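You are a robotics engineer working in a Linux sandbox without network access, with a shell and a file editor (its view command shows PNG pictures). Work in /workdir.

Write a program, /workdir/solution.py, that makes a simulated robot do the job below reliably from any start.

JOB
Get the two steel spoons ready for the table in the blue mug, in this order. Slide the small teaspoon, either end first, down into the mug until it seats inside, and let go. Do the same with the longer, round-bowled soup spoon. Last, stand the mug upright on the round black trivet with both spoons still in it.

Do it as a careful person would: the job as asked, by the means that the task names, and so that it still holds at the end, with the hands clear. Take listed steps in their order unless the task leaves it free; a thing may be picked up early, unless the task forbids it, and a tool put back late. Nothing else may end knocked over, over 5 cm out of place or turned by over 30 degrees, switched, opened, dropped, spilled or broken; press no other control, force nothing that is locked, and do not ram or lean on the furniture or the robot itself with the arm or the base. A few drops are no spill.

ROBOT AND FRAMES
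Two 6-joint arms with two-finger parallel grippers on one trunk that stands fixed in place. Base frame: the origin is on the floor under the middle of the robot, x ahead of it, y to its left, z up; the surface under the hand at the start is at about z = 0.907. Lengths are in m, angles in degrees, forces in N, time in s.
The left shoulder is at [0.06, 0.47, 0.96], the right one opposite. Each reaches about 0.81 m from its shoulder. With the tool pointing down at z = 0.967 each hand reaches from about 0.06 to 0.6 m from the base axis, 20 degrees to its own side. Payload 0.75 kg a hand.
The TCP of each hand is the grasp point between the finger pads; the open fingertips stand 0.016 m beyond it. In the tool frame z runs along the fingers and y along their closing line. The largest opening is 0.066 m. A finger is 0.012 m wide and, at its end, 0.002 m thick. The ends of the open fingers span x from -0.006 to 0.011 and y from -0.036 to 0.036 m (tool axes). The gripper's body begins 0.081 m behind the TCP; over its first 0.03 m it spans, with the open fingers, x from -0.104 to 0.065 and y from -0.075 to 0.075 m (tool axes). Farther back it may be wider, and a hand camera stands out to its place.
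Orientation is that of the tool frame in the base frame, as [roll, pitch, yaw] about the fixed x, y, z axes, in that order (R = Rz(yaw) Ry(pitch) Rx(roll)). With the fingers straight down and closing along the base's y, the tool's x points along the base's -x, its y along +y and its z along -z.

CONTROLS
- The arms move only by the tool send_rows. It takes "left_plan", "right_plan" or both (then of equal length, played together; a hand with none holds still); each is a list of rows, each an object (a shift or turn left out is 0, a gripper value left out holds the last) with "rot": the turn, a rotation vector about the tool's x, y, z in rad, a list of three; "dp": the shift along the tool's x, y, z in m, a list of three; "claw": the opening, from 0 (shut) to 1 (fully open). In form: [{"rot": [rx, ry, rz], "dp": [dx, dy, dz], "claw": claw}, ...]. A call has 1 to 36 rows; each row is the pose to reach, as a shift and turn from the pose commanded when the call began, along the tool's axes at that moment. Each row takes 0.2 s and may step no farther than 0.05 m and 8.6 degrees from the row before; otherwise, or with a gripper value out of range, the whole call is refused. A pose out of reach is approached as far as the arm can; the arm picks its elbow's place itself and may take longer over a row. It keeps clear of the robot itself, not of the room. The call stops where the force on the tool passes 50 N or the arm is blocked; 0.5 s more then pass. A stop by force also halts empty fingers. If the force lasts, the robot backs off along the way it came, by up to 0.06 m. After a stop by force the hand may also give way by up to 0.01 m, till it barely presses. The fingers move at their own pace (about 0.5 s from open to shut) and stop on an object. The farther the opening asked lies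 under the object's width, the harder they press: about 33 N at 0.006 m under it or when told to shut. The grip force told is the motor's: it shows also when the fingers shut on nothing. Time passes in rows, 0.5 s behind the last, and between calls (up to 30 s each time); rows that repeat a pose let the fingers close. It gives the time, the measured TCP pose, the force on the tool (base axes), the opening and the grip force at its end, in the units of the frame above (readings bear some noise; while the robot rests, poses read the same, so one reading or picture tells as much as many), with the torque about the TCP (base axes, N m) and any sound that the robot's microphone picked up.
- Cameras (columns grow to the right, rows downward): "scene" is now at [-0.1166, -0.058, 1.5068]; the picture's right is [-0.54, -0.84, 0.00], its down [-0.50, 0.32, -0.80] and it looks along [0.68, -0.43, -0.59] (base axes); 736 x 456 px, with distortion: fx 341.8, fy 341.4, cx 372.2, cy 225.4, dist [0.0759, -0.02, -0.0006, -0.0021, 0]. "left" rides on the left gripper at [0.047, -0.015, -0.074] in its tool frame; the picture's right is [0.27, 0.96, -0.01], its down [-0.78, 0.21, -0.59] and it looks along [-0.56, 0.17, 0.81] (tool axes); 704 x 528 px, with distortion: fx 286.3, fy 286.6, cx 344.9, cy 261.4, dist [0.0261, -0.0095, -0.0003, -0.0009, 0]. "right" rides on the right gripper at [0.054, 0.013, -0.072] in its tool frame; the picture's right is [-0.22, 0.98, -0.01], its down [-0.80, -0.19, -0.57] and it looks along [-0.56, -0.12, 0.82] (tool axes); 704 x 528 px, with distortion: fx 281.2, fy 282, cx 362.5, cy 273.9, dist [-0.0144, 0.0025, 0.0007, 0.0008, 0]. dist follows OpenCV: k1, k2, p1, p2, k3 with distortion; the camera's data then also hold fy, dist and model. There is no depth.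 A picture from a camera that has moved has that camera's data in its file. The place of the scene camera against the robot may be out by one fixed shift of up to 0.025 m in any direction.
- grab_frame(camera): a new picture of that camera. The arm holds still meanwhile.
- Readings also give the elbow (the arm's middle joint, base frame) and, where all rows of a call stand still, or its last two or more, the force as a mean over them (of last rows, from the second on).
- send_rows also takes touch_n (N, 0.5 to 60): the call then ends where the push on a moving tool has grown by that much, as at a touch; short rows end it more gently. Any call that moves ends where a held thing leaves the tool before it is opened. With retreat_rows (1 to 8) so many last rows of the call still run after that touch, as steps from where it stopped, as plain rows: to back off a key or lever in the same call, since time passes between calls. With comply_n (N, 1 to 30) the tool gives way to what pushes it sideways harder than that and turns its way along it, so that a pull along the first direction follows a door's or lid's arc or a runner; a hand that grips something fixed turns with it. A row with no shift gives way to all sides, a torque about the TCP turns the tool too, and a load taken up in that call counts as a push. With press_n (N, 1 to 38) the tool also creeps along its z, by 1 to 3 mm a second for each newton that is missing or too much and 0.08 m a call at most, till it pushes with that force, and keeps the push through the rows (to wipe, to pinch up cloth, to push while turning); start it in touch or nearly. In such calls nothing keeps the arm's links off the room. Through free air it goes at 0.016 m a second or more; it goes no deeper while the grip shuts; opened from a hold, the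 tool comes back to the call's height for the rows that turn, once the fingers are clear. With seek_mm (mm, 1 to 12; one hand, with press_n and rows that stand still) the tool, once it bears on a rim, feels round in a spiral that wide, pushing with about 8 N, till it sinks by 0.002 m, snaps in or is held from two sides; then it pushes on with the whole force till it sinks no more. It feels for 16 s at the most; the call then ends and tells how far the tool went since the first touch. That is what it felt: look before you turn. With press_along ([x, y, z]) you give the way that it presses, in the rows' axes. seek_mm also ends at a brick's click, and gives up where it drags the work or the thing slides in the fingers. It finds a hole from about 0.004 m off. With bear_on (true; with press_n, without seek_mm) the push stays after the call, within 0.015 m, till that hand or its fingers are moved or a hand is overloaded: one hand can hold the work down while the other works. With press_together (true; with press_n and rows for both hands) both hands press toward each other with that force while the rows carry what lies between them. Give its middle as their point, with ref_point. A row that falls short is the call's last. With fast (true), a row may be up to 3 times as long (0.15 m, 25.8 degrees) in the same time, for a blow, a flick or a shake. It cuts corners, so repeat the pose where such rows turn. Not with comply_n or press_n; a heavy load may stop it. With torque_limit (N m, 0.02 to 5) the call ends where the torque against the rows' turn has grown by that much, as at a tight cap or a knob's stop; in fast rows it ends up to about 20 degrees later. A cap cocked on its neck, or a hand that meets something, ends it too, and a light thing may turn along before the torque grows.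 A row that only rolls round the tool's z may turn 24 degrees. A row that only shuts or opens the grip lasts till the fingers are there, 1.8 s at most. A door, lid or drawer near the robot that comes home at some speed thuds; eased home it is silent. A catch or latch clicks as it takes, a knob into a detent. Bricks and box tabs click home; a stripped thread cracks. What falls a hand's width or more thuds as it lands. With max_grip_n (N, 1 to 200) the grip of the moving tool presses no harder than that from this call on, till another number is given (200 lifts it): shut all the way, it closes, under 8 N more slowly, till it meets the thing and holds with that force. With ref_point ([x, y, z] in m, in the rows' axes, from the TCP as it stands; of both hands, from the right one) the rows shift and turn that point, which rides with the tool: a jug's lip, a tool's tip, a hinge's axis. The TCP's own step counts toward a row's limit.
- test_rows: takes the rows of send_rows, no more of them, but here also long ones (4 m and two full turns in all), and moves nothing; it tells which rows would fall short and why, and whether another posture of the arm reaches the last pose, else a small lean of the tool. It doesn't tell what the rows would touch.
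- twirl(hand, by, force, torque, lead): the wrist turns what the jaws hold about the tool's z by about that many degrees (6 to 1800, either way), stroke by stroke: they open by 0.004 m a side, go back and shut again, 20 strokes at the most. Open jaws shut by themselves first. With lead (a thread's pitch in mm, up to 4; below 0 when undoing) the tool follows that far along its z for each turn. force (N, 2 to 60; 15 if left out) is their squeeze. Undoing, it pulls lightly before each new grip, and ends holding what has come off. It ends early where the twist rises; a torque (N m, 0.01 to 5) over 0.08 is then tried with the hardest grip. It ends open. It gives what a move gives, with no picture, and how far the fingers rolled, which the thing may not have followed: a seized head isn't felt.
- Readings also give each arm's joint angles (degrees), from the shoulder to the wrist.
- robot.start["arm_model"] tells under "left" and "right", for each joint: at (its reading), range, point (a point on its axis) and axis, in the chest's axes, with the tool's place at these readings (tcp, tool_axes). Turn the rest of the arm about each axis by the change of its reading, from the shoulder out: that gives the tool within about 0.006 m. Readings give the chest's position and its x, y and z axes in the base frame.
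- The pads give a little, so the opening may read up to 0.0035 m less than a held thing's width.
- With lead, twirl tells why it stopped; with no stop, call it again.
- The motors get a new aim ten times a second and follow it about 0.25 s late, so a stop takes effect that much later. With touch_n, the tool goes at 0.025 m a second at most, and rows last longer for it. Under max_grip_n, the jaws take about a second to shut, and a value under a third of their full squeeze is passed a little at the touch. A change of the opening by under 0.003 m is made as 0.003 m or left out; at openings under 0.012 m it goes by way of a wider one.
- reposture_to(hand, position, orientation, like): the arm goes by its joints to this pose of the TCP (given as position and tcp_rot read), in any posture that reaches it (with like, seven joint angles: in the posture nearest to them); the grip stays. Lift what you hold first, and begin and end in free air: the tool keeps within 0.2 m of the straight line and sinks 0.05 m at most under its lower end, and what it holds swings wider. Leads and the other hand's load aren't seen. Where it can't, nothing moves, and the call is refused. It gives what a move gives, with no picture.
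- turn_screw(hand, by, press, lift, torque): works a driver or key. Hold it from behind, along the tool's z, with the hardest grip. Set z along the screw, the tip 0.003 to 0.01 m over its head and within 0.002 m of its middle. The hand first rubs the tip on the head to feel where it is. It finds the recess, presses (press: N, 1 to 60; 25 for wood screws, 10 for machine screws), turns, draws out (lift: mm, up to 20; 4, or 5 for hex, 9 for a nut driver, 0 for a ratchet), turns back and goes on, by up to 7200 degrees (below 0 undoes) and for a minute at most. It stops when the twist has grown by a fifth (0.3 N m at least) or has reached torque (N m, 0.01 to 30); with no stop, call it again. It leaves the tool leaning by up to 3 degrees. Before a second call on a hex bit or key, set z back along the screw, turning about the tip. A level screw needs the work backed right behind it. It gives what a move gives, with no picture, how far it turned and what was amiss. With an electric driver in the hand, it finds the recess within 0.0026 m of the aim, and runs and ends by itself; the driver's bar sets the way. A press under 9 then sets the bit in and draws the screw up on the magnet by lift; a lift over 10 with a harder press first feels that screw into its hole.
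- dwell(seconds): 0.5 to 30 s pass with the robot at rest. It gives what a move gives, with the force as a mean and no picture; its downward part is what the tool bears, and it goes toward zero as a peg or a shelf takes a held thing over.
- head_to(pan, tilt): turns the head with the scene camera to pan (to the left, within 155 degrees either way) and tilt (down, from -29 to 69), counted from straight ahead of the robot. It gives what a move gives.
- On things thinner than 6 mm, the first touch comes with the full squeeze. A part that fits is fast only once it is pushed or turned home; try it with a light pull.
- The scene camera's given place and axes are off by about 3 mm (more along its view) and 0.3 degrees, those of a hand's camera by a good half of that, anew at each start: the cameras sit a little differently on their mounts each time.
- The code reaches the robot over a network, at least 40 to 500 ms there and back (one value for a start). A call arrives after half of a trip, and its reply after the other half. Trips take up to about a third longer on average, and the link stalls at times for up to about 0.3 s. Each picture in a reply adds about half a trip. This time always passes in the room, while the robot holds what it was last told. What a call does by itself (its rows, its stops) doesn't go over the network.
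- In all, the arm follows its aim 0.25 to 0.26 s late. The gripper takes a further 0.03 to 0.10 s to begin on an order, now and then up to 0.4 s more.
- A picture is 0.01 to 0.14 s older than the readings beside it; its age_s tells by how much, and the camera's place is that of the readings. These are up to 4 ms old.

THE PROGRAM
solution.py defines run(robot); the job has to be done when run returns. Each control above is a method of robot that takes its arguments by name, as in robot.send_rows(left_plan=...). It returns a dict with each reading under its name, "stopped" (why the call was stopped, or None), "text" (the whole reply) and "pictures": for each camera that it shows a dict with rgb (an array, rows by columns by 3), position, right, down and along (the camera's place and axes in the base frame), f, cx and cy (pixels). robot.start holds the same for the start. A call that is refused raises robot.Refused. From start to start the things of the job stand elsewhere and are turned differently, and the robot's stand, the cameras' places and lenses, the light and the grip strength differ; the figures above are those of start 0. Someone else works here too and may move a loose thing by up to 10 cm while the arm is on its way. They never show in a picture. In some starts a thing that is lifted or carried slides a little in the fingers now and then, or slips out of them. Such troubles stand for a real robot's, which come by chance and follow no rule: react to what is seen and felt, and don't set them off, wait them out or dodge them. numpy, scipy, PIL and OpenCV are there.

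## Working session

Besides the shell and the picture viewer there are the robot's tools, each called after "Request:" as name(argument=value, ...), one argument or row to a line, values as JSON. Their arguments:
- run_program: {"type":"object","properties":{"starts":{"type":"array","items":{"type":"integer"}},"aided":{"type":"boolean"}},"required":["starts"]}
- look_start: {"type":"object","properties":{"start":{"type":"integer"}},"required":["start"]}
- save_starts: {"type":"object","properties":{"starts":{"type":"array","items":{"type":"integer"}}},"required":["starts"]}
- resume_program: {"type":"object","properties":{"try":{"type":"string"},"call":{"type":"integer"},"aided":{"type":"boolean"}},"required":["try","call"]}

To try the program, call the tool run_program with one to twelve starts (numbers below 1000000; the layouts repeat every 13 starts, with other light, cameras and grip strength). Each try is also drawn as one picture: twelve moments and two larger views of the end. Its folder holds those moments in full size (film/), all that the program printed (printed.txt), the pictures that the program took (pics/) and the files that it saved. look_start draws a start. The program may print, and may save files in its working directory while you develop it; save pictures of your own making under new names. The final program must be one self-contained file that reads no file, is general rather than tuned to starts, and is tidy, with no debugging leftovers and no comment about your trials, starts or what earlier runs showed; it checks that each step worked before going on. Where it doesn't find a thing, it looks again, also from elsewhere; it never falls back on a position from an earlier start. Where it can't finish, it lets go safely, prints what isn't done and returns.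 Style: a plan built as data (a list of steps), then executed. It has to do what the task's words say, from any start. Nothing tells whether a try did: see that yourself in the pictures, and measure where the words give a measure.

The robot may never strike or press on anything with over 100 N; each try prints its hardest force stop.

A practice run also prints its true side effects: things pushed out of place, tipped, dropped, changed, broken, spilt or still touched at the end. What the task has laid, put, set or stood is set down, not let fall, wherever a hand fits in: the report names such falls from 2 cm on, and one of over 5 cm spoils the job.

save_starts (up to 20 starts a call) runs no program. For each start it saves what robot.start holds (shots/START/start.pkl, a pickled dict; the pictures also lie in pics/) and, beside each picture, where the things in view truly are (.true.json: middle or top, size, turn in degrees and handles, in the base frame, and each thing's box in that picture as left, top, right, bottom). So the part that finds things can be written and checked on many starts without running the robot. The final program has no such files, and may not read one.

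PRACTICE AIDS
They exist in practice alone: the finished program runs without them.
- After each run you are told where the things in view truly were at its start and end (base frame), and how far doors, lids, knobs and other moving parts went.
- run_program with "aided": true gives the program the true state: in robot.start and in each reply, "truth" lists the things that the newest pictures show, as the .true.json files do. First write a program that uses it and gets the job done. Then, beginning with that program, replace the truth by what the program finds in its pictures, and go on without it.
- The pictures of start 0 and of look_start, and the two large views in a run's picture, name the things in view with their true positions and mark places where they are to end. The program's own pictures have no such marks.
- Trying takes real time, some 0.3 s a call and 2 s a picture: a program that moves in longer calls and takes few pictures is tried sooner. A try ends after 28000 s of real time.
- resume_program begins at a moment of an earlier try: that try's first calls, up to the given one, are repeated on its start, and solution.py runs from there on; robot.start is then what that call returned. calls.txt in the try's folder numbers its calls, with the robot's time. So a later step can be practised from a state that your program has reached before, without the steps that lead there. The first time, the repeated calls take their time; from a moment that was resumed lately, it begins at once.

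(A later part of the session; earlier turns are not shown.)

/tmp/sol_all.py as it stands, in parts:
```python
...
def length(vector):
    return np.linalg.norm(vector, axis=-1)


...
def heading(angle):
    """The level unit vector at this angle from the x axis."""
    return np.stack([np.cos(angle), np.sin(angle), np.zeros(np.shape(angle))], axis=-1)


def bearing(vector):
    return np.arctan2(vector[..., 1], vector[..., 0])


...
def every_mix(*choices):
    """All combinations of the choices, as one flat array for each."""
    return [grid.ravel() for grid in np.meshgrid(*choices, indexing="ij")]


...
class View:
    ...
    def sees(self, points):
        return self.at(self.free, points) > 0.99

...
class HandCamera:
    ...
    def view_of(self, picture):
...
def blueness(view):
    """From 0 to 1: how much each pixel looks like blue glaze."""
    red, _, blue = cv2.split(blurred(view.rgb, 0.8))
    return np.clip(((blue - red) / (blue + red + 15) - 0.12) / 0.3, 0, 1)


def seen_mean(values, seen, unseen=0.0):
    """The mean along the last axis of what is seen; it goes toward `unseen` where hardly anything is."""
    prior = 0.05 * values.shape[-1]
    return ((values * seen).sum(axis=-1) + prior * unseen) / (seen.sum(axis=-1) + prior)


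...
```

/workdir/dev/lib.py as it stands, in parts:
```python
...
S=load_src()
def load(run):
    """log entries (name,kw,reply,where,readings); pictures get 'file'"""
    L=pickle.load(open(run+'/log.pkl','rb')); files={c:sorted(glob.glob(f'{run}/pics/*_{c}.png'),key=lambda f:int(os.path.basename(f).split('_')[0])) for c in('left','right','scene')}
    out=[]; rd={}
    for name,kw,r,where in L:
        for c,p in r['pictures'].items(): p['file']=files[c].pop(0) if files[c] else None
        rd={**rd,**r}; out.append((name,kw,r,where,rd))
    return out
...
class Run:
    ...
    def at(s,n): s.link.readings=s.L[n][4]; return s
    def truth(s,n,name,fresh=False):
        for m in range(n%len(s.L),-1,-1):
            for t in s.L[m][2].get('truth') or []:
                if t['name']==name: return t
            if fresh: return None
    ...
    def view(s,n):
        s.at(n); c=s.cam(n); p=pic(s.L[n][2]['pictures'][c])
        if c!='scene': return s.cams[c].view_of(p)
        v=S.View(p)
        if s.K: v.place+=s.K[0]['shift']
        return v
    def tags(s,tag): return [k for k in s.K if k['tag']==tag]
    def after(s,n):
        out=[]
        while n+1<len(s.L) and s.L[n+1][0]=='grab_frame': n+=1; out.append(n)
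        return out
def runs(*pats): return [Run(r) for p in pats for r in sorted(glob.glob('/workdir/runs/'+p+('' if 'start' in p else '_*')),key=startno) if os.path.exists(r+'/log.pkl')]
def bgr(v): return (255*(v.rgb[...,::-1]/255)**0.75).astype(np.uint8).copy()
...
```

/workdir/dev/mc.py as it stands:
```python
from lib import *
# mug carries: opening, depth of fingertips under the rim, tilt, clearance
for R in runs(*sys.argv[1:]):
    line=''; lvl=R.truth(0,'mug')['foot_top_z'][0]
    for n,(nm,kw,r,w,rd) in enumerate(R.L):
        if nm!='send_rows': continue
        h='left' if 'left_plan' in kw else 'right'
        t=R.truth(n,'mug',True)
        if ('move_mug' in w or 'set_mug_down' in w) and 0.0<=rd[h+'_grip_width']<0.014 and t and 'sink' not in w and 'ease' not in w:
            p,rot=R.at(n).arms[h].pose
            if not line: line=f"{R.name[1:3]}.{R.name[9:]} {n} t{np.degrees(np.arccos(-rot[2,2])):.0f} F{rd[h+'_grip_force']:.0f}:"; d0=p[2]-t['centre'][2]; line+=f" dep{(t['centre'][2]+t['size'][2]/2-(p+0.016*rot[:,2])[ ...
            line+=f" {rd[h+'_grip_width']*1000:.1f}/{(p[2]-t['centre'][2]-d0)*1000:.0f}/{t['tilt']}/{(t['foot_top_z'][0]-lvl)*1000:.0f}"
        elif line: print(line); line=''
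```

```bash
cd /workdir/dev; python3 mc.py 021 | cut -c1-220 | head -80; python3 ev.py 021 | cut -c1-200 | head -40
```

```text
21.9 79 t30 F33: dep21 5.3/0/0/0 5.1/1/2/10 5.1/0/1/27 5.1/1/2/33 4.9/2/3/23 4.9/3/4/23 4.8/3/4/37 4.8/4/4/36 4.8/3/4/32
21.9 245 t20 F33: dep18 4.1/0/1/0 3.9/1/1/32 3.9/-0/1/42 3.9/1/1/42 3.9/0/1/49 3.9/-0/1/49 3.9/1/1/50 3.9/1/1/48 3.9/1/0/48
21.26 296 t20 F20: dep23 5.4/0/1/-1 5.4/1/3/18 5.4/0/1/29 5.4/0/1/36 5.4/0/1/31 5.4/1/2/28 5.4/-1/1/31 5.4/-0/1/29 5.4/-1/1/40 5.4/-0/1/50 5.4/-1/2/49 5.4/-1/2/47 5.4/-2/2/46 5.4/-2/1/47 5.4/-1/1/45
21.36 271 t29 F25: dep28 4.7/0/6/-4 4.3/2/6/18 4.0/2/8/28 4.0/2/8/31 4.0/2/7/31 4.0/2/7/45 4.0/2/7/49 4.0/1/7/42 4.0/2/9/42 4.0/3/12/39 4.0/4/12/36
21.38 235 t38 F33: dep18 6.7/0/1/-1 6.7/1/1/19 6.7/-0/1/36 6.7/0/0/22 6.7/-0/0/29 6.7/-0/0/38 6.7/1/0/48 6.7/0/0/50 6.7/1/0/49 6.7/1/0/48 6.7/1/0/46 6.7/2/1/46
21.39 189 t20 F24: dep18 4.8/0/0/0 4.8/0/1/19 4.8/-0/1/29 4.8/-1/1/29 4.8/-2/1/30 4.8/-2/1/30 4.8/-2/1/29 4.8/-2/0/29 4.8/-3/1/40 4.8/-2/1/48 4.8/-3/0/48 4.8/-2/1/49 4.8/-3/1/48 4.8/-3/1/48 4.8/-3/1/47
21.40 88 t20 F24: dep10 5.0/0/0/0 0.0/25/0/0
21.40 110 t20 F25: dep13 5.4/0/0/0 5.4/3/4/12 5.4/3/3/20 5.4/3/3/23 5.4/2/2/23 5.4/3/2/26 5.4/3/3/24 5.4/3/3/24
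21.40 285 t30 F24: dep26 5.0/0/1/0 5.0/1/1/21 5.0/0/1/23 5.0/1/1/33 5.0/1/1/31 5.0/1/1/32 5.0/1/1/33 5.0/1/1/34 5.0/1/0/47 5.0/1/1/52 5.0/1/1/52 5.0/1/1/50 5.0/1/1/51 5.0/2/1/51 5.0/2/1/48
021_start9
    141 carry_spoon: teaspoon slid [-9. -7.  3.] 
    197 carry_spoon: soup spoon slid [9. 1. 4.] 
    198 carry_spoon: soup spoon slid [-5. -7. -3.] 
    209 creep: soup spoon slid [5. 0. 4.] 
021_start26
    93 carry_spoon: teaspoon slid [ 9. -0.  2.] 
    127-128 settle/slide: soup spoon moved [ 30. -65.   0.] yaw 81>86 tilt 0>13
    128-129 spoon_from_close_by/look: soup spoon moved [  6. -13.   0.] yaw 86>86 tilt 13>13
    153-154 settle/slide: soup spoon LEFT [  2.  -7. -30.] yaw 86>86 tilt 12>17
    154 settle/slide: stopped in row 1 (right hand): the held thing left the tool; the comma
021_start36
    71-72 settle/slide: teaspoon moved [16. 55.  0.] yaw -115>-115 tilt 0>3
    72-73 settle/slide: teaspoon moved [12. 40.  0.] yaw -115>-115 tilt 3>5
    137-138 carry_spoon/travel: teaspoon LEFT [-23.  16. -39.] yaw -90>-96 tilt 13>176
    138 carry_spoon/travel: stopped in row 7 (left hand): the held thing left the tool; the comman
021_start38
    131 carry_spoon: teaspoon slid [-2. 10.  2.] 
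    132 carry_spoon: teaspoon slid [ 8. -4.  2.] 
021_start39
021_start40
    71-72 settle/slide: mug moved [-16.  66.   0.] yaw -1>-1 tilt 0>0
    90 settle/slide: stopped in row 4 (left hand): the held thing left the tool; the comman
    175 carry_spoon: teaspoon slid [-6. 17.  7.] 
    176 carry_spoon: teaspoon slid [ 13. -13.   4.] 
    237 carry_spoon: soup spoon slid [0. 3. 5.] 
    258-259 sink/slide: mug moved [-9. -8.  0.] yaw -3>-6 tilt 0>0
```

```bash
cd /workdir/dev; cat mont.py; cat > t_mh.py <<'E'
from lib import *
ims=[]
for R in runs(*sys.argv[1:]):
    ks=[k for k in R.K if k['tag'] in('held','station')]
    hs=[i for i,k in enumerate(ks) if k['tag']=='held']
    i=hs[-1]
    for k in (ks[i],ks[i+1],ks[-1]):
        n=R.after(k['n'])[0]; v=R.view(n); im=bgr(v); im[v.free==0]//=2
        ims.append(cv2.resize(im,(352,264)))
rows=[np.hstack(ims[i:i+3]) for i in range(0,len(ims),3)]
cv2.imwrite('/tmp/mh.png',np.vstack(rows[:4]))
E
python3 t_mh.py 021; cat ../src/60_plan.py
```

```text
import sys,cv2,numpy as np,glob,os
def mont(ims,cols,out,w=None,labels=None):
    w=w or ims[0].shape[1]; h=max(int(i.shape[0]*w/i.shape[1]) for i in ims)
    T=[]
    for k,i in enumerate(ims):
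        if i.ndim==2: i=cv2.cvtColor(i,cv2.COLOR_GRAY2BGR)
        t=np.zeros((h,w,3),np.uint8); j=cv2.resize(i,(w,int(i.shape[0]*w/i.shape[1])),interpolation=cv2.INTER_AREA); t[:j.shape[0]]=j
        if labels: cv2.putText(t,str(labels[k]),(4,14),0,0.45,(0,255,255),1)
        T.append(t)
    while len(T)%cols: T.append(np.zeros_like(T[0]))
    cv2.imwrite(out,np.vstack([np.hstack(T[k:k+cols]) for k in range(0,len(T),cols)]))
if __name__=='__main__':
    cols,w=int(sys.argv[1]),int(sys.argv[2]); fs=sys.argv[3:]
    mont([cv2.imread(f) for f in fs],cols,'/workdir/dev/m.png',w,[os.path.basename(f)[:-4] for f in fs])
# ---------------------------------------------------------------------------------------------- choosing poses and ways

# Balls that cover the hand, as x, y, z in tool axes and a radius.
HAND_BALLS = np.array([[0, 0.018, -0.035, 0.017], [0, -0.018, -0.035, 0.017], [0, 0.028, -0.062, 0.026],
                       [0, -0.028, -0.062, 0.026], [0, 0.047, -0.097, 0.03], [0, -0.047, -0.097, 0.03],
                       [-0.076, 0.018, -0.105, 0.03], [-0.076, -0.018, -0.105, 0.03], [0.048, 0, -0.085, 0.026],
                       [0, 0, -0.14, 0.042], [0, 0, -HAND, 0.045]])
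OPEN_JAW_BALLS = np.array([[0, 0.03, 0.005, 0.012], [0, -0.03, 0.005, 0.012], [0, 0.05, -0.055, 0.026], [0, -0.05, -0.055, 0.026]])
TOO_COSTLY = 9.0


def pinch(value, easy, tight):
    """A cost that is 0 while the value is easy, 1 where it is tight, and steep beyond that."""
    excess = np.maximum((value - easy) / (tight - easy), 0)
    return excess**2 + 20 * np.maximum(excess - 1, 0)**2


def cylinder_gap(points, top, radius):
    beside, above = length((points - top)[..., :2]) - radius, points[..., 2] - top[2]
    return np.hypot(np.maximum(beside, 0), np.maximum(above, 0)) + np.minimum(np.maximum(beside, above), 0)


@dataclass
class Scene:
    """What is known of the counter and the things on it.

    `standing` holds the bearing toward which each spoon in the mug leans, and `kept_free` the bearing of the part of
    the rim that the hand needs to carry the mug. `missed` holds the grips that have just failed to lift a spoon.
    """
    level: float
    mug: Mug
    trivet: Trivet
    counter: Counter
    lying: dict
    standing: dict
    kept_free: float = None
    missed: tuple = ()

    def resting(self, point):
        """The spot of the trivet or the counter under a point."""
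        on_trivet = length((point - self.trivet.top)[:2]) < self.trivet.radius
        return at_height(point, self.trivet.top[2] if on_trivet else self.level)

    def mug_gap(self, points):
        """Distance to the mug, its handle and the spoons that stand in it."""
        mug = self.mug
        gaps = [cylinder_gap(points, mug.mouth, mug.radius)]
        gaps += [cylinder_gap(points, mug.mouth + out * mug.radius * heading(mug.handle) - 0.006 * UP, 0.009)
                 for out in (1.2, 1.5, 1.8)]
        gaps += [length(points - point) - 0.008 for kind, lean in self.standing.items() for point in standing_handle(mug, kind, lean)[::2]]
        return np.min(gaps, axis=0)

    def cost(self, hand, joints, more_balls=np.zeros((0, 4)), with_mug=True):
        """How near these joint angles bring the arm to its limits and to things."""
        place, rot = forward(hand, joints)
        balls = np.vstack([HAND_BALLS, more_balls])
        bend, wrist = elbow(hand, joints)[..., None, :], (place - HAND * rot[..., 2])[..., None, :]
        centres = np.concatenate([carried(place, rot, balls[:, :3]), bend + np.arange(4)[:, None] / 4 * (wrist - bend)], axis=-2)
        radii = np.r_[balls[:, 3], [0.045] * 4]
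        margin = np.r_[HAND_BALLS[:, 3] / 0.03, np.full(len(more_balls) + 4, 2.0)]
        gaps = np.minimum(centres[..., 2] - self.level, cylinder_gap(centres, self.trivet.top, self.trivet.radius))
        if with_mug:
            gaps = np.minimum(gaps, self.mug_gap(centres))
        return (pinch(np.minimum(joints - JOINT_MIN, JOINT_MAX - joints), 22 * DEG, 5 * DEG).sum(axis=-1)
                + pinch((gaps - radii) / margin, 0.03, 0.01).max(axis=-1)
                + pinch(self.counter.clutter_gap(centres) - radii, 0.07, 0.025).max(axis=-1))

    def pose_cost(self, hand, place, rot, **options):
        return self.cost(hand, backward(hand, place, rot), **options)

    def spot_cost(self, places, radius):
        """How crowded these spots of the counter are for a thing of this radius, the mug left aside."""
        gaps = [self.counter.clutter_gap(places), places[..., 0] - self.counter.front,
                length((places - self.trivet.top)[..., :2]) - self.trivet.radius]
        gaps += [length((places - spoon.under(share * spoon.length))[..., :2]) - 0.015
                 for spoon in self.lying.values() for share in np.linspace(0.1, 1, 5)]
        return pinch(np.min(gaps, axis=0) - radius, 0.06, 0.015)


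def standing_handle(mug, kind, lean):
    """Points on the part of a spoon that stands out of the mug, when it leans toward the bearing `lean`."""
    across, depth = 1.6 * mug.radius, mug.height - Mug.FLOOR
    inside = np.hypot(across, depth)
    out = np.linspace(0, max(kind.usual_length - inside, 0.02), 7)[:, None] / inside
    return mug.mouth + (mug.radius - Mug.WALL + across * out) * heading(lean)[..., None, :] + depth * out * UP


def route(start, goal, cost):
    """A smooth way between two sets of joint angles, bent so that `cost` stays low along it."""
    share = np.linspace(0, 1, 33)
    waves = np.sin(np.pi * np.outer(share, [1, 2, 3, 4])) / [1, 2, 3, 4]

    def ways(bends):
        return start + share[:, None] * (goal - start) + waves @ bends.reshape(-1, 4, 6)

    def totals(bends):
        return np.log1p(cost(ways(bends)).mean(axis=1) + 0.15 * (bends**2).sum(axis=1))

    def with_slope(bend):
        values = totals(np.vstack([bend, bend + 1e-4 * np.eye(len(bend))]))
        return values[0], (values[1:] - values[0]) / 1e-4

    if abs(goal - start).max() < 15 * DEG:
        return ways(np.zeros(24))[0]
    guesses = np.random.default_rng(0).standard_normal((150, 24)) * np.linspace(0, 0.4, 150)[:, None]
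    way = ways(minimize(with_slope, guesses[totals(guesses).argmin()], jac=True, method="L-BFGS-B", options={"maxfun": 45}).x)[0]
    costs = cost(way)
    if costs.max() > TOO_COSTLY + max(costs[0], costs[-1]):
        raise Trouble("no clear way was found for the arm")
    return way


@dataclass
class SpoonGrip:
    """A hold on a lying spoon's handle, `back` from its tip.

    The tool tilts toward the bowl by `tilt`, is rolled by `roll` (none or half a turn) and is turned by `skew`
    against the handle. As they shut, the jaws straighten out the skew that they came in with.
    """
    hand: str
    back: float
    tilt: float
    roll: float
    skew: float = 0.0

    @property
    def axes(self):
        """The tool's axes in those of the spoon: x toward the bowl, z up as it lay."""
        return tool_axes(self.skew, self.tilt, self.roll)

    def offset(self, spoon):
        """From the spoon's tip to the TCP, in the spoon's axes."""
        height = FINGERTIP * np.cos(self.tilt) + 0.008 * abs(np.sin(self.tilt))
        behind = (height - spoon.length * spoon.kind.rise(self.back / spoon.length)) * np.tan(self.tilt)
        return np.stack(np.broadcast_arrays(-self.back - behind * np.cos(self.skew), -behind * np.sin(self.skew), height), axis=-1)

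    def in_hand(self, spoon, points):
        """Points of the spoon, given in its own axes as shares of its length, in the tool's axes."""
        return (spoon.length * points - self.offset(spoon)[..., None, :]) @ self.axes

    def on_counter(self, spoon):
        axes = turn("z", spoon.yaw)
        return spoon.tip + rotated(axes, self.offset(spoon)), axes @ self.axes

    def at_mug(self, spoon, mug, lean, slant):
        """The TCP's places high over the mug, just over its mouth and with the spoon seated, and the tool's axes.

        The spoon's handle is `slant` from upright, toward the bearing `lean`.
        """
        axes = turn("z", lean + np.pi) @ turn("y", np.pi / 2 - slant)
        tip_rise = spoon.length * spoon.kind.rise(0)
        to_tcp = rotated(axes, self.offset(spoon) - tip_rise * UP)
        span = (np.tan(slant) * (mug.height - Mug.FLOOR) + tip_rise)[..., None] * heading(lean)
        tips = [mug.mouth + 0.055 * UP - 0.15 * span, mug.mouth + 0.018 * UP - 0.15 * span, mug.foot + Mug.FLOOR * UP - 0.45 * span]
        return [tip + to_tcp for tip in tips], axes @ self.axes


def hover_over(place, rot, height):
    """The place `height` above a grip, on the way that the hand comes in by."""
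    return place + height * (UP - 0.5 * rot[..., 2] * [1, 1, 0])


def cheapest(costs, *choices):
    best = np.argmin(costs)
    return (costs[best], *(choice[best] for choice in choices))


def choose_insertion(scene, spoon, grip):
    """The cost, lean and slant of the best way to put a spoon held like this into the mug."""
    leans, slants = every_mix(np.arange(-180, 180, 10) * DEG, np.array([8, 15, 22]) * DEG)
    places, rot = grip.at_mug(spoon, scene.mug, leans, slants)
    costs = np.max([scene.pose_cost(grip.hand, place, rot) for place in places], axis=0)
    if scene.kept_free is not None:
        costs += np.minimum(pinch(abs(wrapped(leans - scene.kept_free)), 115 * DEG, 75 * DEG), 4)
    return cheapest(costs + 0.3 * pinch(slants, 22 * DEG, 8 * DEG), leans, slants)


def insertion_cost(scene, spoon, hand):
    """How hard it is for this hand to put the spoon into the mug, given a good grip."""
    return min(choose_insertion(scene, spoon, SpoonGrip(hand, 0.7 * spoon.length, tilt * DEG, 0.0))[0] for tilt in (10, 20, 30))


def grip_cost(scene, spoon, grip):
    place, rot = grip.on_counter(spoon)
    repeat = sum(np.exp(-((grip.back - miss.back) / 0.008)**2 - ((grip.tilt - miss.tilt) / (20 * DEG))**2) for miss in scene.missed)
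    return np.max([scene.pose_cost(grip.hand, hover_over(place, rot, height), rot) for height in (0, 0.05)], axis=0) + repeat


def choose_spoon_grip(scene, spoon):
    """The cost and grip that serve best to take the spoon and to put it into the mug.

    The grip is where the handle arches clear of the counter, and far enough back to keep the hand out of the mug.
    """
    skews = np.arange(-20, 21, 5) * DEG
    options = []
    for share in (0.61, 0.64, 0.67, 0.7, 0.73):
        for hand, tilt, roll in zip(*every_mix(list(SIDE), np.arange(-10, 41, 10) * DEG, [0, np.pi])):
            grip = SpoonGrip(str(hand), share * spoon.length, tilt, roll)
            cost, skew = cheapest(grip_cost(scene, spoon, replace(grip, skew=skews)) + (skews / (12 * DEG))**2, skews)
            cost += pinch(spoon.length * spoon.kind.rise(share), 0.007, 0.005) + pinch(grip.back, 0.105, 0.135)
            cost += pinch(abs(tilt), 20 * DEG, 40 * DEG) + 0.1 * roll
            cost += choose_insertion(scene, spoon, grip)[0] if cost < TOO_COSTLY else TOO_COSTLY
            options.append((cost, replace(grip, skew=skew)))
    return min(options, key=lambda option: option[0])


def choose_fetching_grip(scene, spoon):
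    """The cost and grip that serve best just to take the spoon, however it then sits in the hand."""
    options = []
    for hand, share in zip(*every_mix(list(SIDE), [0.45, 0.6])):
        tilts, rolls, skews = every_mix(np.arange(-60, 61, 5) * DEG, [0, np.pi], np.arange(-45, 46, 5) * DEG)
        costs = grip_cost(scene, spoon, SpoonGrip(str(hand), share * spoon.length, tilts, rolls, skews))
        cost, *angles = cheapest(costs + (skews / (25 * DEG))**2 + pinch(abs(tilts), 25 * DEG, 55 * DEG), tilts, rolls, skews)
        options.append((cost + 1.5 * pinch(share, 0.45, 0.6), SpoonGrip(str(hand), share * spoon.length, *angles)))
    return min(options, key=lambda option: option[0])


def choose_lay_down(scene, spoon, grip):
    """The held spoon as it would best lie on the counter to be taken anew."""
    spots = level_grid((scene.counter.front + 0.06, -0.5), (0.65, 0.5), 0.03, scene.level).reshape(-1, 3)
    which, yaws = every_mix(np.arange(len(spots)), spoon.yaw + np.arange(-90, 91, 22.5) * DEG)
    laid = replace(spoon, tip=spots[which] + spoon.length / 2 * heading(yaws), yaw=yaws)
    costs = grip_cost(scene, laid, grip) + 2 * length(laid.middle - spoon.middle) + 0.1 * (yaws - spoon.yaw)**2
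    costs += np.min([grip_cost(scene, laid, SpoonGrip(hand, 0.7 * spoon.length, 20 * DEG, 0.0)) + insertion_cost(scene, spoon, hand)
                     for hand in SIDE], axis=0)
    for point in (laid.tip, laid.middle, laid.under(spoon.length)):
        costs += scene.spot_cost(point, 0.02) + pinch(scene.mug_gap(point), 0.09, 0.04)
    _, tip, yaw = cheapest(costs, laid.tip, yaws)
    return replace(spoon, tip=tip, yaw=yaw)


@dataclass
class MugGrip:
    """A hold on the mug's rim, on the left (`side` 1) or right (-1) as seen along the tool's `azimuth`."""
    hand: str
    azimuth: float
    tilt: float
    side: float

    def pose(self, mug, swing=0.0):
        """The tool's pose on the mug, when both are turned by `swing`."""
        azimuth, tilt, side = self.azimuth + swing, np.asarray(self.tilt)[..., None], np.asarray(self.side)[..., None]
        depth = np.interp(tilt, np.array([30, 45, 55]) * DEG, [0.02, 0.016, 0.012])
        rot = tool_axes(azimuth, self.tilt)
        tips = (mug.mouth + side * (mug.radius - Mug.WALL / 2) * heading(azimuth + np.pi / 2)
                + depth * (0.65 * np.tan(tilt) * heading(azimuth) - UP))
        return tips - FINGERTIP * rot[..., 2], rot


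def choose_set_down(scene, grip, feet, extra_costs):
    """The cost, foot place and swing of the best way to set the held mug down at one of these places."""
    which, swings = every_mix(np.arange(len(feet)), np.arange(-120, 121, 10) * DEG)
    mug, feet = scene.mug, feet[which]
    place, rot = grip.pose(replace(mug, foot=feet), swings)
    handles = feet + 1.7 * mug.radius * heading(mug.handle + swings) + mug.height / 2 * UP
    costs = (scene.pose_cost(grip.hand, place + 0.025 * UP, rot, with_mug=False) + extra_costs[which]
             + pinch(scene.counter.clutter_gap(handles), 0.06, 0.02) + 0.2 * swings**2)
    return cheapest(costs, feet, swings)


def choose_mug_grip(scene, hand, feet, extra_costs):
    """The cost and grip that serve best to take the mug and to set it down at one of these places."""
    grips = MugGrip(hand, *every_mix(np.arange(-120, 121, 8) * DEG, np.array([20, 30, 38, 45, 50, 55]) * DEG, [-1, 1]))
    place, rot = grips.pose(scene.mug)
    costs = np.max([scene.pose_cost(hand, hover_over(place, rot, height), rot) for height in (0, 0.045)], axis=0)
    costs += pinch(grips.tilt, 38 * DEG, 55 * DEG)
    for taken in [scene.mug.handle, *scene.standing.values()]:
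        costs += pinch(abs(wrapped(grips.azimuth + grips.side * np.pi / 2 - taken)), 80 * DEG, 42 * DEG)
    options = []
    for k in np.argsort(costs)[:80]:
        grip = MugGrip(hand, grips.azimuth[k], grips.tilt[k], grips.side[k])
        options.append((costs[k] + choose_set_down(scene, grip, feet, extra_costs)[0], grip))
    return min(options, key=lambda option: option[0])


def trivet_places(scene):
    """Places for the mug's foot, from the trivet's middle a little toward the nearer arm, and what each costs."""
    middle, short = scene.trivet.top, np.arange(5) * 0.005
    return middle + short[:, None] * heading(bearing(shoulder(nearer_hand(middle)) - middle)), (short / 0.011)**2


def rim_to_keep_free(scene):
    """The bearing of the part of the rim by which the mug is best carried to the trivet."""
    _, grip = choose_mug_grip(scene, nearer_hand(scene.trivet.top), *trivet_places(scene))
    return grip.azimuth + grip.side * 110 * DEG


def handy_places(scene):
    """Free places of the counter where the mug would be easy to reach for both arms, and what each costs."""
    spots = level_grid((scene.counter.front + 0.07, -0.16), (0.62, 0.16), 0.02, scene.level).reshape(-1, 3)
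    costs = scene.spot_cost(spots, 1.6 * scene.mug.radius) + 2 * length(spots - scene.mug.foot)
    for hand in SIDE:
        costs += pinch(length((spots - shoulder(hand))[:, :2]), 0.56, 0.68)
    best = np.argsort(costs)[:8]
    return spots[best], costs[best]


def looking(hand, swing, reach, height, target, aside=0.0, roll=0.0):
    """Joint angles with the wrist held high and the hand's camera looking past the fingers at the target."""
    wrist = shoulder(hand) + reach * heading(swing) + height * UP
    line = unit(target - wrist)
    rot = tool_axes(bearing(line) + aside, np.arccos(-line[2]), roll) @ turn("y", 12 * DEG)
    return backward(hand, wrist + HAND * rot[:, 2], rot)
```

View /tmp/mh.png

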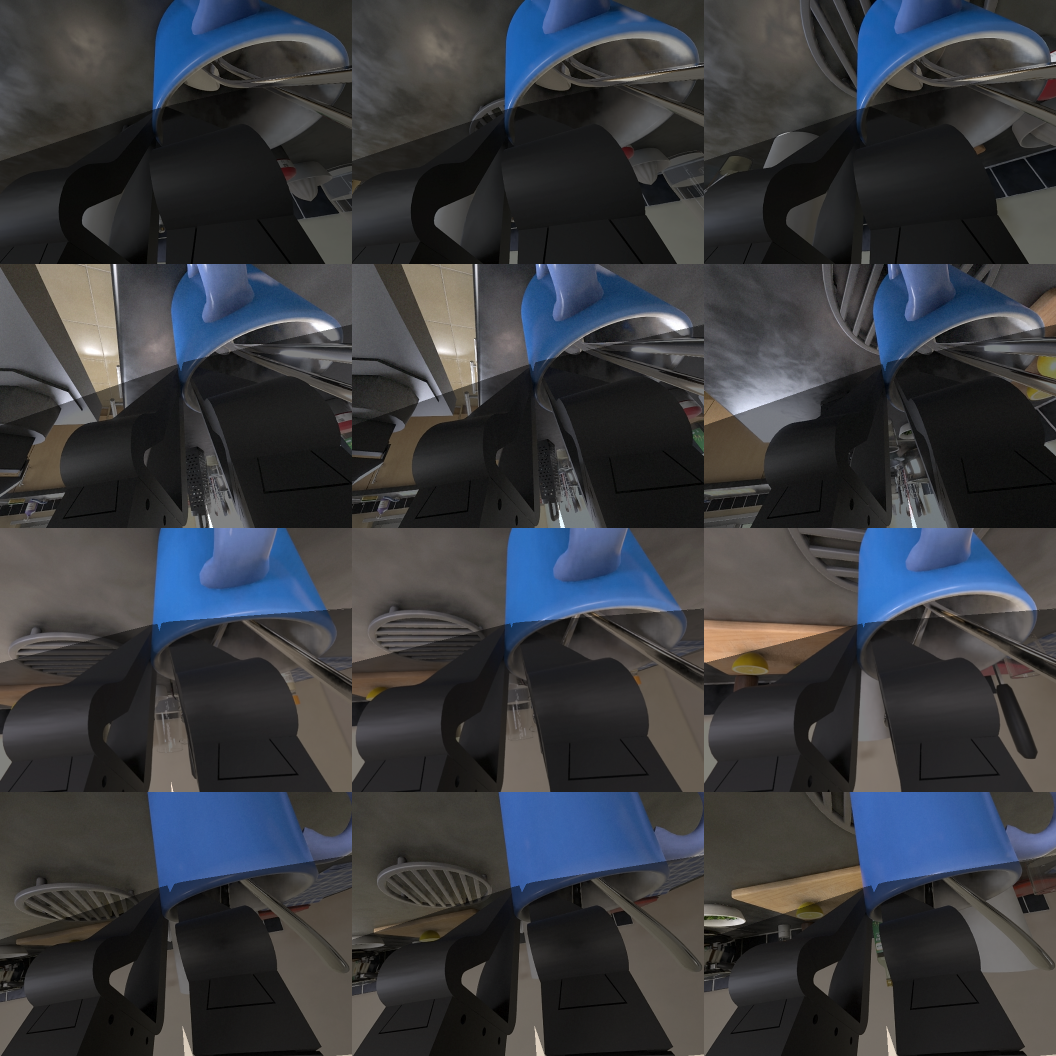

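```bash
cd /workdir/dev; python3 mc.py 018 019 020 | cut -c1-200 | awk '{m=0; for(i=6;i<=NF;i++){split($i,a,"/"); if(a[2]>8||a[3]>9)m=1}; if(m)print}'; ls ../runs/020_start34; head -3 ../runs/020_start34/calls.txt | cut -c1-200
```

```text
18.2 311 t30 F22: dep19 5.6/0/0/0 6.0/8/8/15 6.0/8/8/14 6.0/8/8/12 6.0/8/8/24 6.0/7/7/36 6.0/8/8/30 6.0/8/8/29 6.0/8/8/28 6.0/7/8/35 6.0/6/8/39 6.0/7/8/40 5.2/11/10/28
18.8 359 t30 F28: dep18 6.5/0/2/-1 6.3/1/1/15 6.3/1/2/24 6.3/1/0/3 6.3/2/2/22 5.0/3/10/18 5.0/3/10/19 5.0/3/9/28 5.0/3/9/34 5.0/3/10/38 5.0/3/10/38 5.0/2/12/50 5.0/2/9/35 5.0/3/9/33
18.9 92 t38 F33: dep22 6.8/0/1/0 0.0/30/0/0
18.9 303 t19 F33: dep24 4.8/0/2/0 4.8/-0/2/22 4.8/-0/2/25 3.9/27/5/20 3.9/29/6/19 3.9/28/6/20 3.9/29/6/14 3.9/28/6/14 3.9/29/6/16 3.6/31/4/14
18.9 323 t20 F34: dep-3 3.7/0/0/18 3.6/-0/0/18 3.6/-0/0/17 3.6/5/5/8 3.9/13/16/-12 4.1/15/18/-13 0.0/17/0/0
20.26 241 t20 F21: dep20 4.9/0/0/0 4.6/2/4/12 4.6/2/3/23 4.6/1/2/31 4.6/1/2/26 5.7/23/12/-2 5.4/22/12/-5 5.4/22/12/-6 5.4/22/13/-4 5.4/22/13/7 5.4/22/13/8 5.4/22/13/7 5.4/21/13/9 5.4/21/13/8 5.4/21/12
calls.txt
film
film.png
kept.pkl
log.pkl
notes.txt
pics
printed.txt
solution.py
1 3.6 s send_rows
2 4.7 s dwell
3 8.3 s send_rows
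```

```bash
cd /workdir/dev; cat > t_x.py <<'E'
from lib import *
for name,a,b in(('020_start26',240,250),('018_start9',302,310),('018_start8',358,368),('018_start2',310,314)):
    R=Run(name); calls=open(R.dir+'/calls.txt').read().split('\n')
    for n in range(a,b):
        t=R.truth(n,'mug',True); print(name,n,calls[n-1][:30],R.L[n][0],R.L[n][3][-40:],t and (t['tilt'],t['foot_top_z'][0]))
E
python3 t_x.py; cp ../solution.py /tmp/sol_dev_021.py
cat > ../solution.py <<'E'
def run(robot):
    for camera in ("left", "right", "scene"):
        robot.grab_frame(camera=camera)
E
```

```text
020_start26 240 240 373.0 s send_rows send_rows vet/move_mug/take_mug/creep/slide/follow (0, 0.907)
020_start26 241 241 374.5 s send_rows send_rows mug_on_trivet/move_mug/take_mug/set_jaws (0, 0.907)
020_start26 242 242 376.2 s send_rows send_rows t_mug_down/carry_mug/settle/slide/follow (4, 0.919)
020_start26 243 243 377.4 s send_rows send_rows t_mug_down/carry_mug/settle/slide/follow (3, 0.93)
020_start26 244 244 378.9 s send_rows send_rows t_mug_down/carry_mug/settle/slide/follow (2, 0.938)
020_start26 245 245 380.7 s send_rows send_rows t_mug_down/carry_mug/settle/slide/follow (2, 0.933)
020_start26 246 246 382.2 s send_rows send_rows t_mug_down/carry_mug/settle/slide/follow (12, 0.905)
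020_start26 247 247 383.8 s send_rows send_rows t_mug_down/carry_mug/settle/slide/follow (12, 0.902)
020_start26 248 248 385.3 s send_rows send_rows t_mug_down/carry_mug/settle/slide/follow (12, 0.901)
020_start26 249 249 386.9 s send_rows send_rows t_mug_down/carry_mug/settle/slide/follow (13, 0.903)
018_start9 302 302 464.1 s send_rows send_rows et/move_mug/take_mug/settle/slide/follow (0, 0.902)
018_start9 303 303 465.6 s send_rows send_rows mug_on_trivet/move_mug/take_mug/set_jaws (2, 0.902)
018_start9 304 304 467.4 s send_rows send_rows t_mug_down/carry_mug/settle/slide/follow (2, 0.924)
018_start9 305 305 468.5 s send_rows send_rows t_mug_down/carry_mug/settle/slide/follow (2, 0.927)
018_start9 306 306 470.2 s send_rows send_rows t_mug_down/carry_mug/settle/slide/follow (5, 0.922)
018_start9 307 307 471.7 s send_rows send_rows t_mug_down/carry_mug/settle/slide/follow (6, 0.921)
018_start9 308 308 473.2 s send_rows send_rows t_mug_down/carry_mug/settle/slide/follow (6, 0.922)
018_start9 309 309 474.8 s send_rows send_rows t_mug_down/carry_mug/settle/slide/follow (6, 0.916)
018_start8 358 358 476.1 s send_rows send_rows et/move_mug/take_mug/settle/slide/follow (0, 0.91)
018_start8 359 359 477.5 s send_rows send_rows mug_on_trivet/move_mug/take_mug/set_jaws (2, 0.909)
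018_start8 360 360 479.0 s send_rows send_rows t_mug_down/carry_mug/settle/slide/follow (1, 0.925)
018_start8 361 361 480.0 s send_rows send_rows t_mug_down/carry_mug/settle/slide/follow (2, 0.934)
018_start8 362 362 481.4 s send_rows send_rows t_mug_down/carry_mug/settle/slide/follow (0, 0.913)
018_start8 363 363 482.9 s send_rows send_rows t_mug_down/carry_mug/settle/slide/follow (2, 0.932)
018_start8 364 364 484.3 s send_rows send_rows t_mug_down/carry_mug/settle/slide/follow (10, 0.928)
018_start8 365 365 485.7 s send_rows send_rows t_mug_down/carry_mug/settle/slide/follow (10, 0.929)
018_start8 366 366 487.1 s send_rows send_rows t_mug_down/carry_mug/settle/slide/follow (9, 0.938)
018_start8 367 367 488.6 s send_rows send_rows t_mug_down/carry_mug/settle/slide/follow (9, 0.944)
018_start2 310 310 502.5 s send_rows send_rows et/move_mug/take_mug/settle/slide/follow (0, 0.911)
018_start2 311 311 504.2 s send_rows send_rows mug_on_trivet/move_mug/take_mug/set_jaws (0, 0.911)
018_start2 312 312 505.9 s send_rows send_rows t_mug_down/carry_mug/settle/slide/follow (8, 0.926)
018_start2 313 313 507.6 s send_rows send_rows t_mug_down/carry_mug/settle/slide/follow (8, 0.925)
```

Request:
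resume_program(
  try="020_start26",
  call=241,
)

```text
start 26: the program ran to its end; ended at 376 s after 3 calls; force stops 0; side effects: mug is still touched; picture: runs/022_start26/film.png
truly, at the start (base frame, m): teaspoon middle [0.541, -0.224, 0.913], turned 103.0 degrees; mug middle [0.378, -0.178, 0.952], turned 133.0 degrees; soup spoon middle [0.324, -0.431, 0.916], turned 81.0 degrees; trivet middle [0.574, -0.477, 0.915], turned -106.0 degrees
truly, at the end (base frame, m): teaspoon middle [0.399, -0.199, 0.972], turned 147.0 degrees; mug middle [0.372, -0.181, 0.952], turned 128.0 degrees; soup spoon middle [0.405, -0.196, 0.982], turned 170.0 degrees; trivet middle [0.574, -0.477, 0.915], turned -106.0 degrees; dial middle [0.728, -0.378, 0.955], turned to 0.0 degrees (shut 0.0, open 355.0); kitchen timer middle [0.728, -0.378, 0.924], turned -67.0 degrees
truly, parts that move: dial turns from 0 (shut) to 355 (open) degrees: 0 at the start, 0 to 0 on the way, 0 at the end; top drawer unit drawer slides from 0 (shut) to 512 (open) mm: 0 at the start, 0 to 0 on the way, 0 at the end; second drawer unit drawer slides from 0 (shut) to 512 (open) mm: 0 at the start, 0 to 0 on the way, 0 at the end
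```

Request:
resume_program(
  try="020_start26",
  call=246,
)

```text
start 26: the program ran to its end; ended at 383 s after 3 calls; force stops 0; side effects: mug is still touched; picture: runs/023_start26/film.png
truly, at the start (base frame, m): teaspoon middle [0.541, -0.224, 0.913], turned 103.0 degrees; mug middle [0.378, -0.178, 0.952], turned 133.0 degrees; soup spoon middle [0.324, -0.431, 0.916], turned 81.0 degrees; trivet middle [0.574, -0.477, 0.915], turned -106.0 degrees
truly, at the end (base frame, m): teaspoon middle [0.448, -0.261, 0.987], turned 171.0 degrees; mug middle [0.415, -0.259, 0.964], turned 124.0 degrees; soup spoon middle [0.454, -0.256, 0.999], turned -159.0 degrees; trivet middle [0.574, -0.477, 0.915], turned -106.0 degrees; dial middle [0.728, -0.378, 0.955], turned to 0.0 degrees (shut 0.0, open 355.0); kitchen timer middle [0.728, -0.378, 0.924], turned -67.0 degrees
truly, parts that move: dial turns from 0 (shut) to 355 (open) degrees: 0 at the start, 0 to 0 on the way, 0 at the end
```

Request:
resume_program(
  try="018_start9",
  call=303,
)

```text
start 9: the program ran to its end; ended at 467 s after 3 calls; force stops 0; side effects: mug is still touched; picture: runs/024_start9/film.png
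truly, at the start (base frame, m): teaspoon middle [0.372, 0.072, 0.91], turned -4.0 degrees; mug middle [0.547, 0.081, 0.948], turned 161.0 degrees; soup spoon middle [0.341, -0.113, 0.912], turned 156.0 degrees; trivet middle [0.559, -0.159, 0.911], turned -12.0 degrees; lid middle [0.7, 0.222, 1.13], turned 55.0 degrees
truly, at the end (base frame, m): teaspoon middle [0.416, -0.029, 0.969], turned -133.0 degrees; mug middle [0.389, -0.028, 0.949], turned 156.0 degrees; soup spoon middle [0.416, -0.006, 0.987], turned -100.0 degrees; trivet middle [0.559, -0.159, 0.911], turned -12.0 degrees; dial middle [0.694, -0.019, 0.948], turned to 0.0 degrees (shut 0.0, open 355.0); kitchen timer middle [0.694, -0.019, 0.919], turned -63.0 degrees; top drawer unit drawer middle [0.51, -0.355, 0.771], slid to 0.0 (shut 0.0, open 0.492); condiment bottle middle [0.7, 0.222, 1.019], turned 55.0 degrees; lemon middle [0.818, -0.199, 0.945], turned -34.0 degrees; kitchen roll middle [0.654, -0.433, 1.016], turned -63.0 degrees; lid middle [0.7, 0.222, 1.13], turned 55.0 degrees
truly, parts that move: dial turns from 0 (shut) to 355 (open) degrees: 0 at the start, 0 to 0 on the way, 0 at the end; top drawer unit drawer slides from 0 (shut) to 492 (open) mm: 0 at the start, 0 to 0 on the way, 0 at the end; right crockery cupboard door turns from 0 (shut) to 108 (open) degrees: 0 at the start, 0 to 0 on the way, 0 at the end; second drawer unit drawer slides from 0 (shut) to 492 (open) mm: 0 at the start, 0 to 0 on the way, 0 at the end
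```

Request:
resume_program(
  try="018_start9",
  call=306,
)

```text
start 9: the program ran to its end; ended at 471 s after 3 calls; force stops 0; side effects: mug is still touched; picture: runs/025_start9/film.png
truly, at the start (base frame, m): teaspoon middle [0.372, 0.072, 0.91], turned -4.0 degrees; mug middle [0.547, 0.081, 0.948], turned 161.0 degrees; soup spoon middle [0.341, -0.113, 0.912], turned 156.0 degrees; trivet middle [0.559, -0.159, 0.911], turned -12.0 degrees; lid middle [0.7, 0.222, 1.13], turned 55.0 degrees
truly, at the end (base frame, m): teaspoon middle [0.441, -0.042, 1.021], turned -133.0 degrees; mug middle [0.414, -0.041, 1.001], turned 156.0 degrees; soup spoon middle [0.441, -0.02, 1.04], turned -100.0 degrees; trivet middle [0.559, -0.159, 0.911], turned -12.0 degrees; dial middle [0.694, -0.019, 0.948], turned to 0.0 degrees (shut 0.0, open 355.0); kitchen timer middle [0.694, -0.019, 0.919], turned -63.0 degrees; top drawer unit drawer middle [0.51, -0.355, 0.771], slid to 0.0 (shut 0.0, open 0.492); condiment bottle middle [0.7, 0.222, 1.019], turned 55.0 degrees; lemon middle [0.818, -0.199, 0.945], turned -34.0 degrees; kitchen roll middle [0.654, -0.433, 1.016], turned -63.0 degrees; lid middle [0.7, 0.222, 1.13], turned 55.0 degrees
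truly, parts that move: dial turns from 0 (shut) to 355 (open) degrees: 0 at the start, 0 to 0 on the way, 0 at the end; top drawer unit drawer slides from 0 (shut) to 492 (open) mm: 0 at the start, 0 to 0 on the way, 0 at the end
```

```bash
cd /workdir; cp /tmp/sol_dev_021.py solution.py; ls runs/022_start26/pics runs/023_start26/pics runs/024*/pics runs/025*/pics
```

```text
runs/022_start26/pics:
278_left.json
278_left.png
279_right.json
279_right.png
280_scene.json
280_scene.png

runs/023_start26/pics:
285_left.json
285_left.png
286_right.json
286_right.png
287_scene.json
287_scene.png

runs/024_start9/pics:
342_left.json
342_left.png
343_right.json
343_right.png
344_scene.json
344_scene.png

runs/025_start9/pics:
346_left.json
346_left.png
347_right.json
347_right.png
348_scene.json
348_scene.png
```

```bash
cd /workdir; cat > solution.py <<'E'
import numpy as np, pickle
from scipy.spatial.transform import Rotation
def run(robot):
    out=[]
    def grab():
        r=robot.grab_frame(camera="right"); out.append({k:v for k,v in r.items()})
    grab()
    robot.send_rows(right_plan=[{"claw":0.2}]*3)
    for k in range(4):
        R=Rotation.from_euler("xyz",out[-1]["right_tcp_rot"] if "right_tcp_rot" in out[-1] else robot.start["right_tcp_rot"],degrees=True).as_matrix()
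        robot.send_rows(right_plan=[{"dp":(R.T@[0,0,0.009*s]).tolist()} for s in (0.5,1,1)])
        grab()
    pickle.dump(out,open('out.pkl','wb'))
E
```

```text
(no output)
```

Request:
resume_program(
  try="020_start26",
  call=241,
)

```text
start 26: the program ran to its end; ended at 383 s after 10 calls; force stops 0; side effects: the hand isn't clear of mug; picture: runs/026_start26/film.png
truly, at the start (base frame, m): teaspoon middle [0.541, -0.224, 0.913], turned 103.0 degrees; mug middle [0.378, -0.178, 0.952], turned 133.0 degrees; soup spoon middle [0.324, -0.431, 0.916], turned 81.0 degrees; trivet middle [0.574, -0.477, 0.915], turned -106.0 degrees
truly, at the end (base frame, m): teaspoon middle [0.399, -0.199, 0.972], turned 147.0 degrees; mug middle [0.372, -0.181, 0.952], turned 128.0 degrees; soup spoon middle [0.405, -0.197, 0.982], turned 170.0 degrees; trivet middle [0.574, -0.477, 0.915], turned -106.0 degrees; dial middle [0.728, -0.378, 0.955], turned to 0.0 degrees (shut 0.0, open 355.0); kitchen timer middle [0.728, -0.378, 0.924], turned -67.0 degrees
truly, parts that move: dial turns from 0 (shut) to 355 (open) degrees: 0 at the start, 0 to 0 on the way, 0 at the end
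```

Request:
resume_program(
  try="018_start9",
  call=303,
)

```text
start 9: the program ran to its end; ended at 475 s after 10 calls; force stops 0; side effects: the hand isn't clear of mug; picture: runs/027_start9/film.png
truly, at the start (base frame, m): teaspoon middle [0.372, 0.072, 0.91], turned -4.0 degrees; mug middle [0.547, 0.081, 0.948], turned 161.0 degrees; soup spoon middle [0.341, -0.113, 0.912], turned 156.0 degrees; trivet middle [0.559, -0.159, 0.911], turned -12.0 degrees; lid middle [0.7, 0.222, 1.13], turned 55.0 degrees
truly, at the end (base frame, m): teaspoon middle [0.417, -0.028, 0.968], turned -133.0 degrees; mug middle [0.39, -0.027, 0.948], turned 157.0 degrees; soup spoon middle [0.417, -0.004, 0.985], turned -100.0 degrees; trivet middle [0.559, -0.159, 0.911], turned -12.0 degrees; dial middle [0.694, -0.019, 0.948], turned to 0.0 degrees (shut 0.0, open 355.0); kitchen timer middle [0.694, -0.019, 0.919], turned -63.0 degrees; top drawer unit drawer middle [0.51, -0.355, 0.771], slid to 0.0 (shut 0.0, open 0.492); condiment bottle middle [0.7, 0.222, 1.019], turned 55.0 degrees; lid middle [0.7, 0.222, 1.13], turned 55.0 degrees; lemon middle [0.818, -0.199, 0.945], turned -34.0 degrees; kitchen roll middle [0.654, -0.433, 1.016], turned -63.0 degrees
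truly, parts that move: dial turns from 0 (shut) to 355 (open) degrees: 0 at the start, 0 to 0 on the way, 0 at the end; top drawer unit drawer slides from 0 (shut) to 492 (open) mm: 0 at the start, 0 to 0 on the way, 0 at the end
```

```bash
cd /workdir; cp /tmp/sol_dev_021.py solution.py; cd dev; cat > t_sag.py <<'E'
from lib import *
DEG,UP=S.DEG,S.UP
def mug_sag(before, view, mug):
    angles, levels = S.every_mix(np.linspace(-0.7, 0.7, 15), np.linspace(0.3, 1.3, 41))
    points = mug.foot + mug.radius * S.heading(S.bearing(before.place - mug.foot) + angles) + (mug.height * levels)[:, None] * UP
    sags = np.arange(0, 0.04, 0.002)
    sunk = points - sags[:, None, None] * UP
    change = abs(before.at(S.blueness(view), sunk) - before.at(S.blueness(before), points))
    c=S.seen_mean(change, before.sees(sunk) & before.sees(points), 0.3)
    return sags[c.argmin()], c
for R in runs('021'):
    line=''
    for k in R.K:
        if k['tag']=='held':
            if line: print(line)
            b=R.view(R.after(k['n'])[0]); mug=k['scene'].mug; line=R.name+f" d={S.length((b.place-mug.foot)[:2])*1000:.0f} h={(b.place-mug.mouth)[2]*1000:.0f}:"
        if k['tag']=='station':
            s,c=mug_sag(b,R.view(R.after(k['n'])[0]),mug); line+=f" {s*1000:.0f}({c.min():.2f},{c[0]-c.min():.2f},{c[6]:.2f})"
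    print(line)
for src,n,d in(('020_start26',241,'026_start26'),('018_start9',303,'027_start9')):
    R=Run(src); R.at(n); mug=[k for k in R.tags('rim') if k['n']<n][-1]['scene'].mug
    out=pickle.load(open(f'/workdir/runs/{d}/out.pkl','rb')); vs=[R.cams['right'].view_of(o['pictures']['right']) for o in out]
    for v in vs[1:]:
        s,c=mug_sag(vs[0],v,mug); print(d,(v.place-vs[0].place)*1000,s,c.min(),c[0])
E
python3 t_sag.py
```

```text
021_start9 d=86 h=30: 2(0.03,0.03,0.13) 2(0.03,0.03,0.13) 4(0.04,0.07,0.12) 4(0.04,0.07,0.12) 4(0.04,0.07,0.12) 4(0.05,0.07,0.13) 4(0.05,0.07,0.13)
021_start9 d=71 h=45: 0(0.03,0.00,0.15) 0(0.03,0.00,0.15) 0(0.03,0.00,0.15) 0(0.03,0.00,0.15) 0(0.03,0.00,0.15) 0(0.03,0.00,0.15) 2(0.03,0.00,0.15)
021_start26 d=74 h=45: 2(0.07,0.03,0.15) 2(0.07,0.02,0.15) 2(0.06,0.03,0.16) 2(0.07,0.03,0.15) 2(0.07,0.03,0.15) 2(0.07,0.03,0.15) 2(0.08,0.02,0.17) 2(0.08,0.02,0.17) 2(0.08,0.02,0.16) 2(0.07,0.02,0.16) 2(0.07,0.03,0.16) 2(0.07,0.03,0.17) 2(0.07,0.03,0.16)
021_start36 d=89 h=26: 4(0.05,0.04,0.11) 4(0.05,0.04,0.11) 4(0.05,0.04,0.11) 4(0.05,0.03,0.11) 4(0.05,0.04,0.10) 4(0.05,0.04,0.10) 6(0.06,0.06,0.10) 10(0.08,0.10,0.10) 10(0.08,0.10,0.10)
021_start38 d=89 h=21: 0(0.04,0.00,0.05) 0(0.04,0.00,0.05) 0(0.04,0.00,0.05) 0(0.04,0.00,0.05) 0(0.04,0.00,0.05) 0(0.04,0.00,0.05) 0(0.04,0.00,0.05) 0(0.04,0.00,0.05) 0(0.04,0.00,0.05) 0(0.04,0.00,0.05)
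021_start39 d=77 h=45: 0(0.03,0.00,0.23) 0(0.03,0.00,0.23) 0(0.03,0.00,0.23) 0(0.03,0.00,0.23) 0(0.04,0.00,0.23) 0(0.04,0.00,0.23) 0(0.04,0.00,0.23) 0(0.05,0.00,0.24) 0(0.06,0.00,0.25) 0(0.05,0.00,0.24) 0(0.04,0.00,0.24) 0(0.04,0.00,0.24) 0(0.04,0.00,0.24) 0(0.04,0.00,0.24)
021_start40 d=82 h=49:
021_start40 d=92 h=46: 2(0.04,0.00,0.12) 2(0.04,0.01,0.12) 2(0.04,0.01,0.12) 2(0.04,0.01,0.12) 2(0.05,0.01,0.12) 2(0.05,0.01,0.12)
021_start40 d=90 h=28: 0(0.02,0.00,0.06) 0(0.02,0.00,0.06) 0(0.02,0.00,0.06) 0(0.02,0.00,0.06) 0(0.02,0.00,0.06) 0(0.02,0.00,0.06) 0(0.02,0.00,0.06) 0(0.02,0.00,0.06) 0(0.02,0.00,0.06) 0(0.02,0.00,0.06) 0(0.02,0.00,0.06) 0(0.02,0.00,0.06) 0(0.02,0.00,0.06)
026_start26 [-0.142 -1.333  1.025] 0.0 0.08855380464160412 0.08855380464160412
026_start26 [ 0.524 -0.987  7.934] 0.008 0.08325942001467777 0.17131789085447943
026_start26 [ 1.076 -0.138 14.732] 0.014 0.07516124576380784 0.2504370627141808
026_start26 [ 1.736  0.416 22.131] 0.024 0.06351653399452886 0.33034256818089097
027_start9 [-0.402 -0.321  3.085] 0.0 0.028035002215990628 0.028035002215990628
027_start9 [ 0.083  0.131 11.583] 0.01 0.03567842750412449 0.13228503936782487
027_start9 [ 0.469  0.386 19.781] 0.02 0.04158670360215384 0.24479999551554105
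027_start9 [ 0.654  0.832 29.073] 0.03 0.04812633636741527 0.3785202406532425
```

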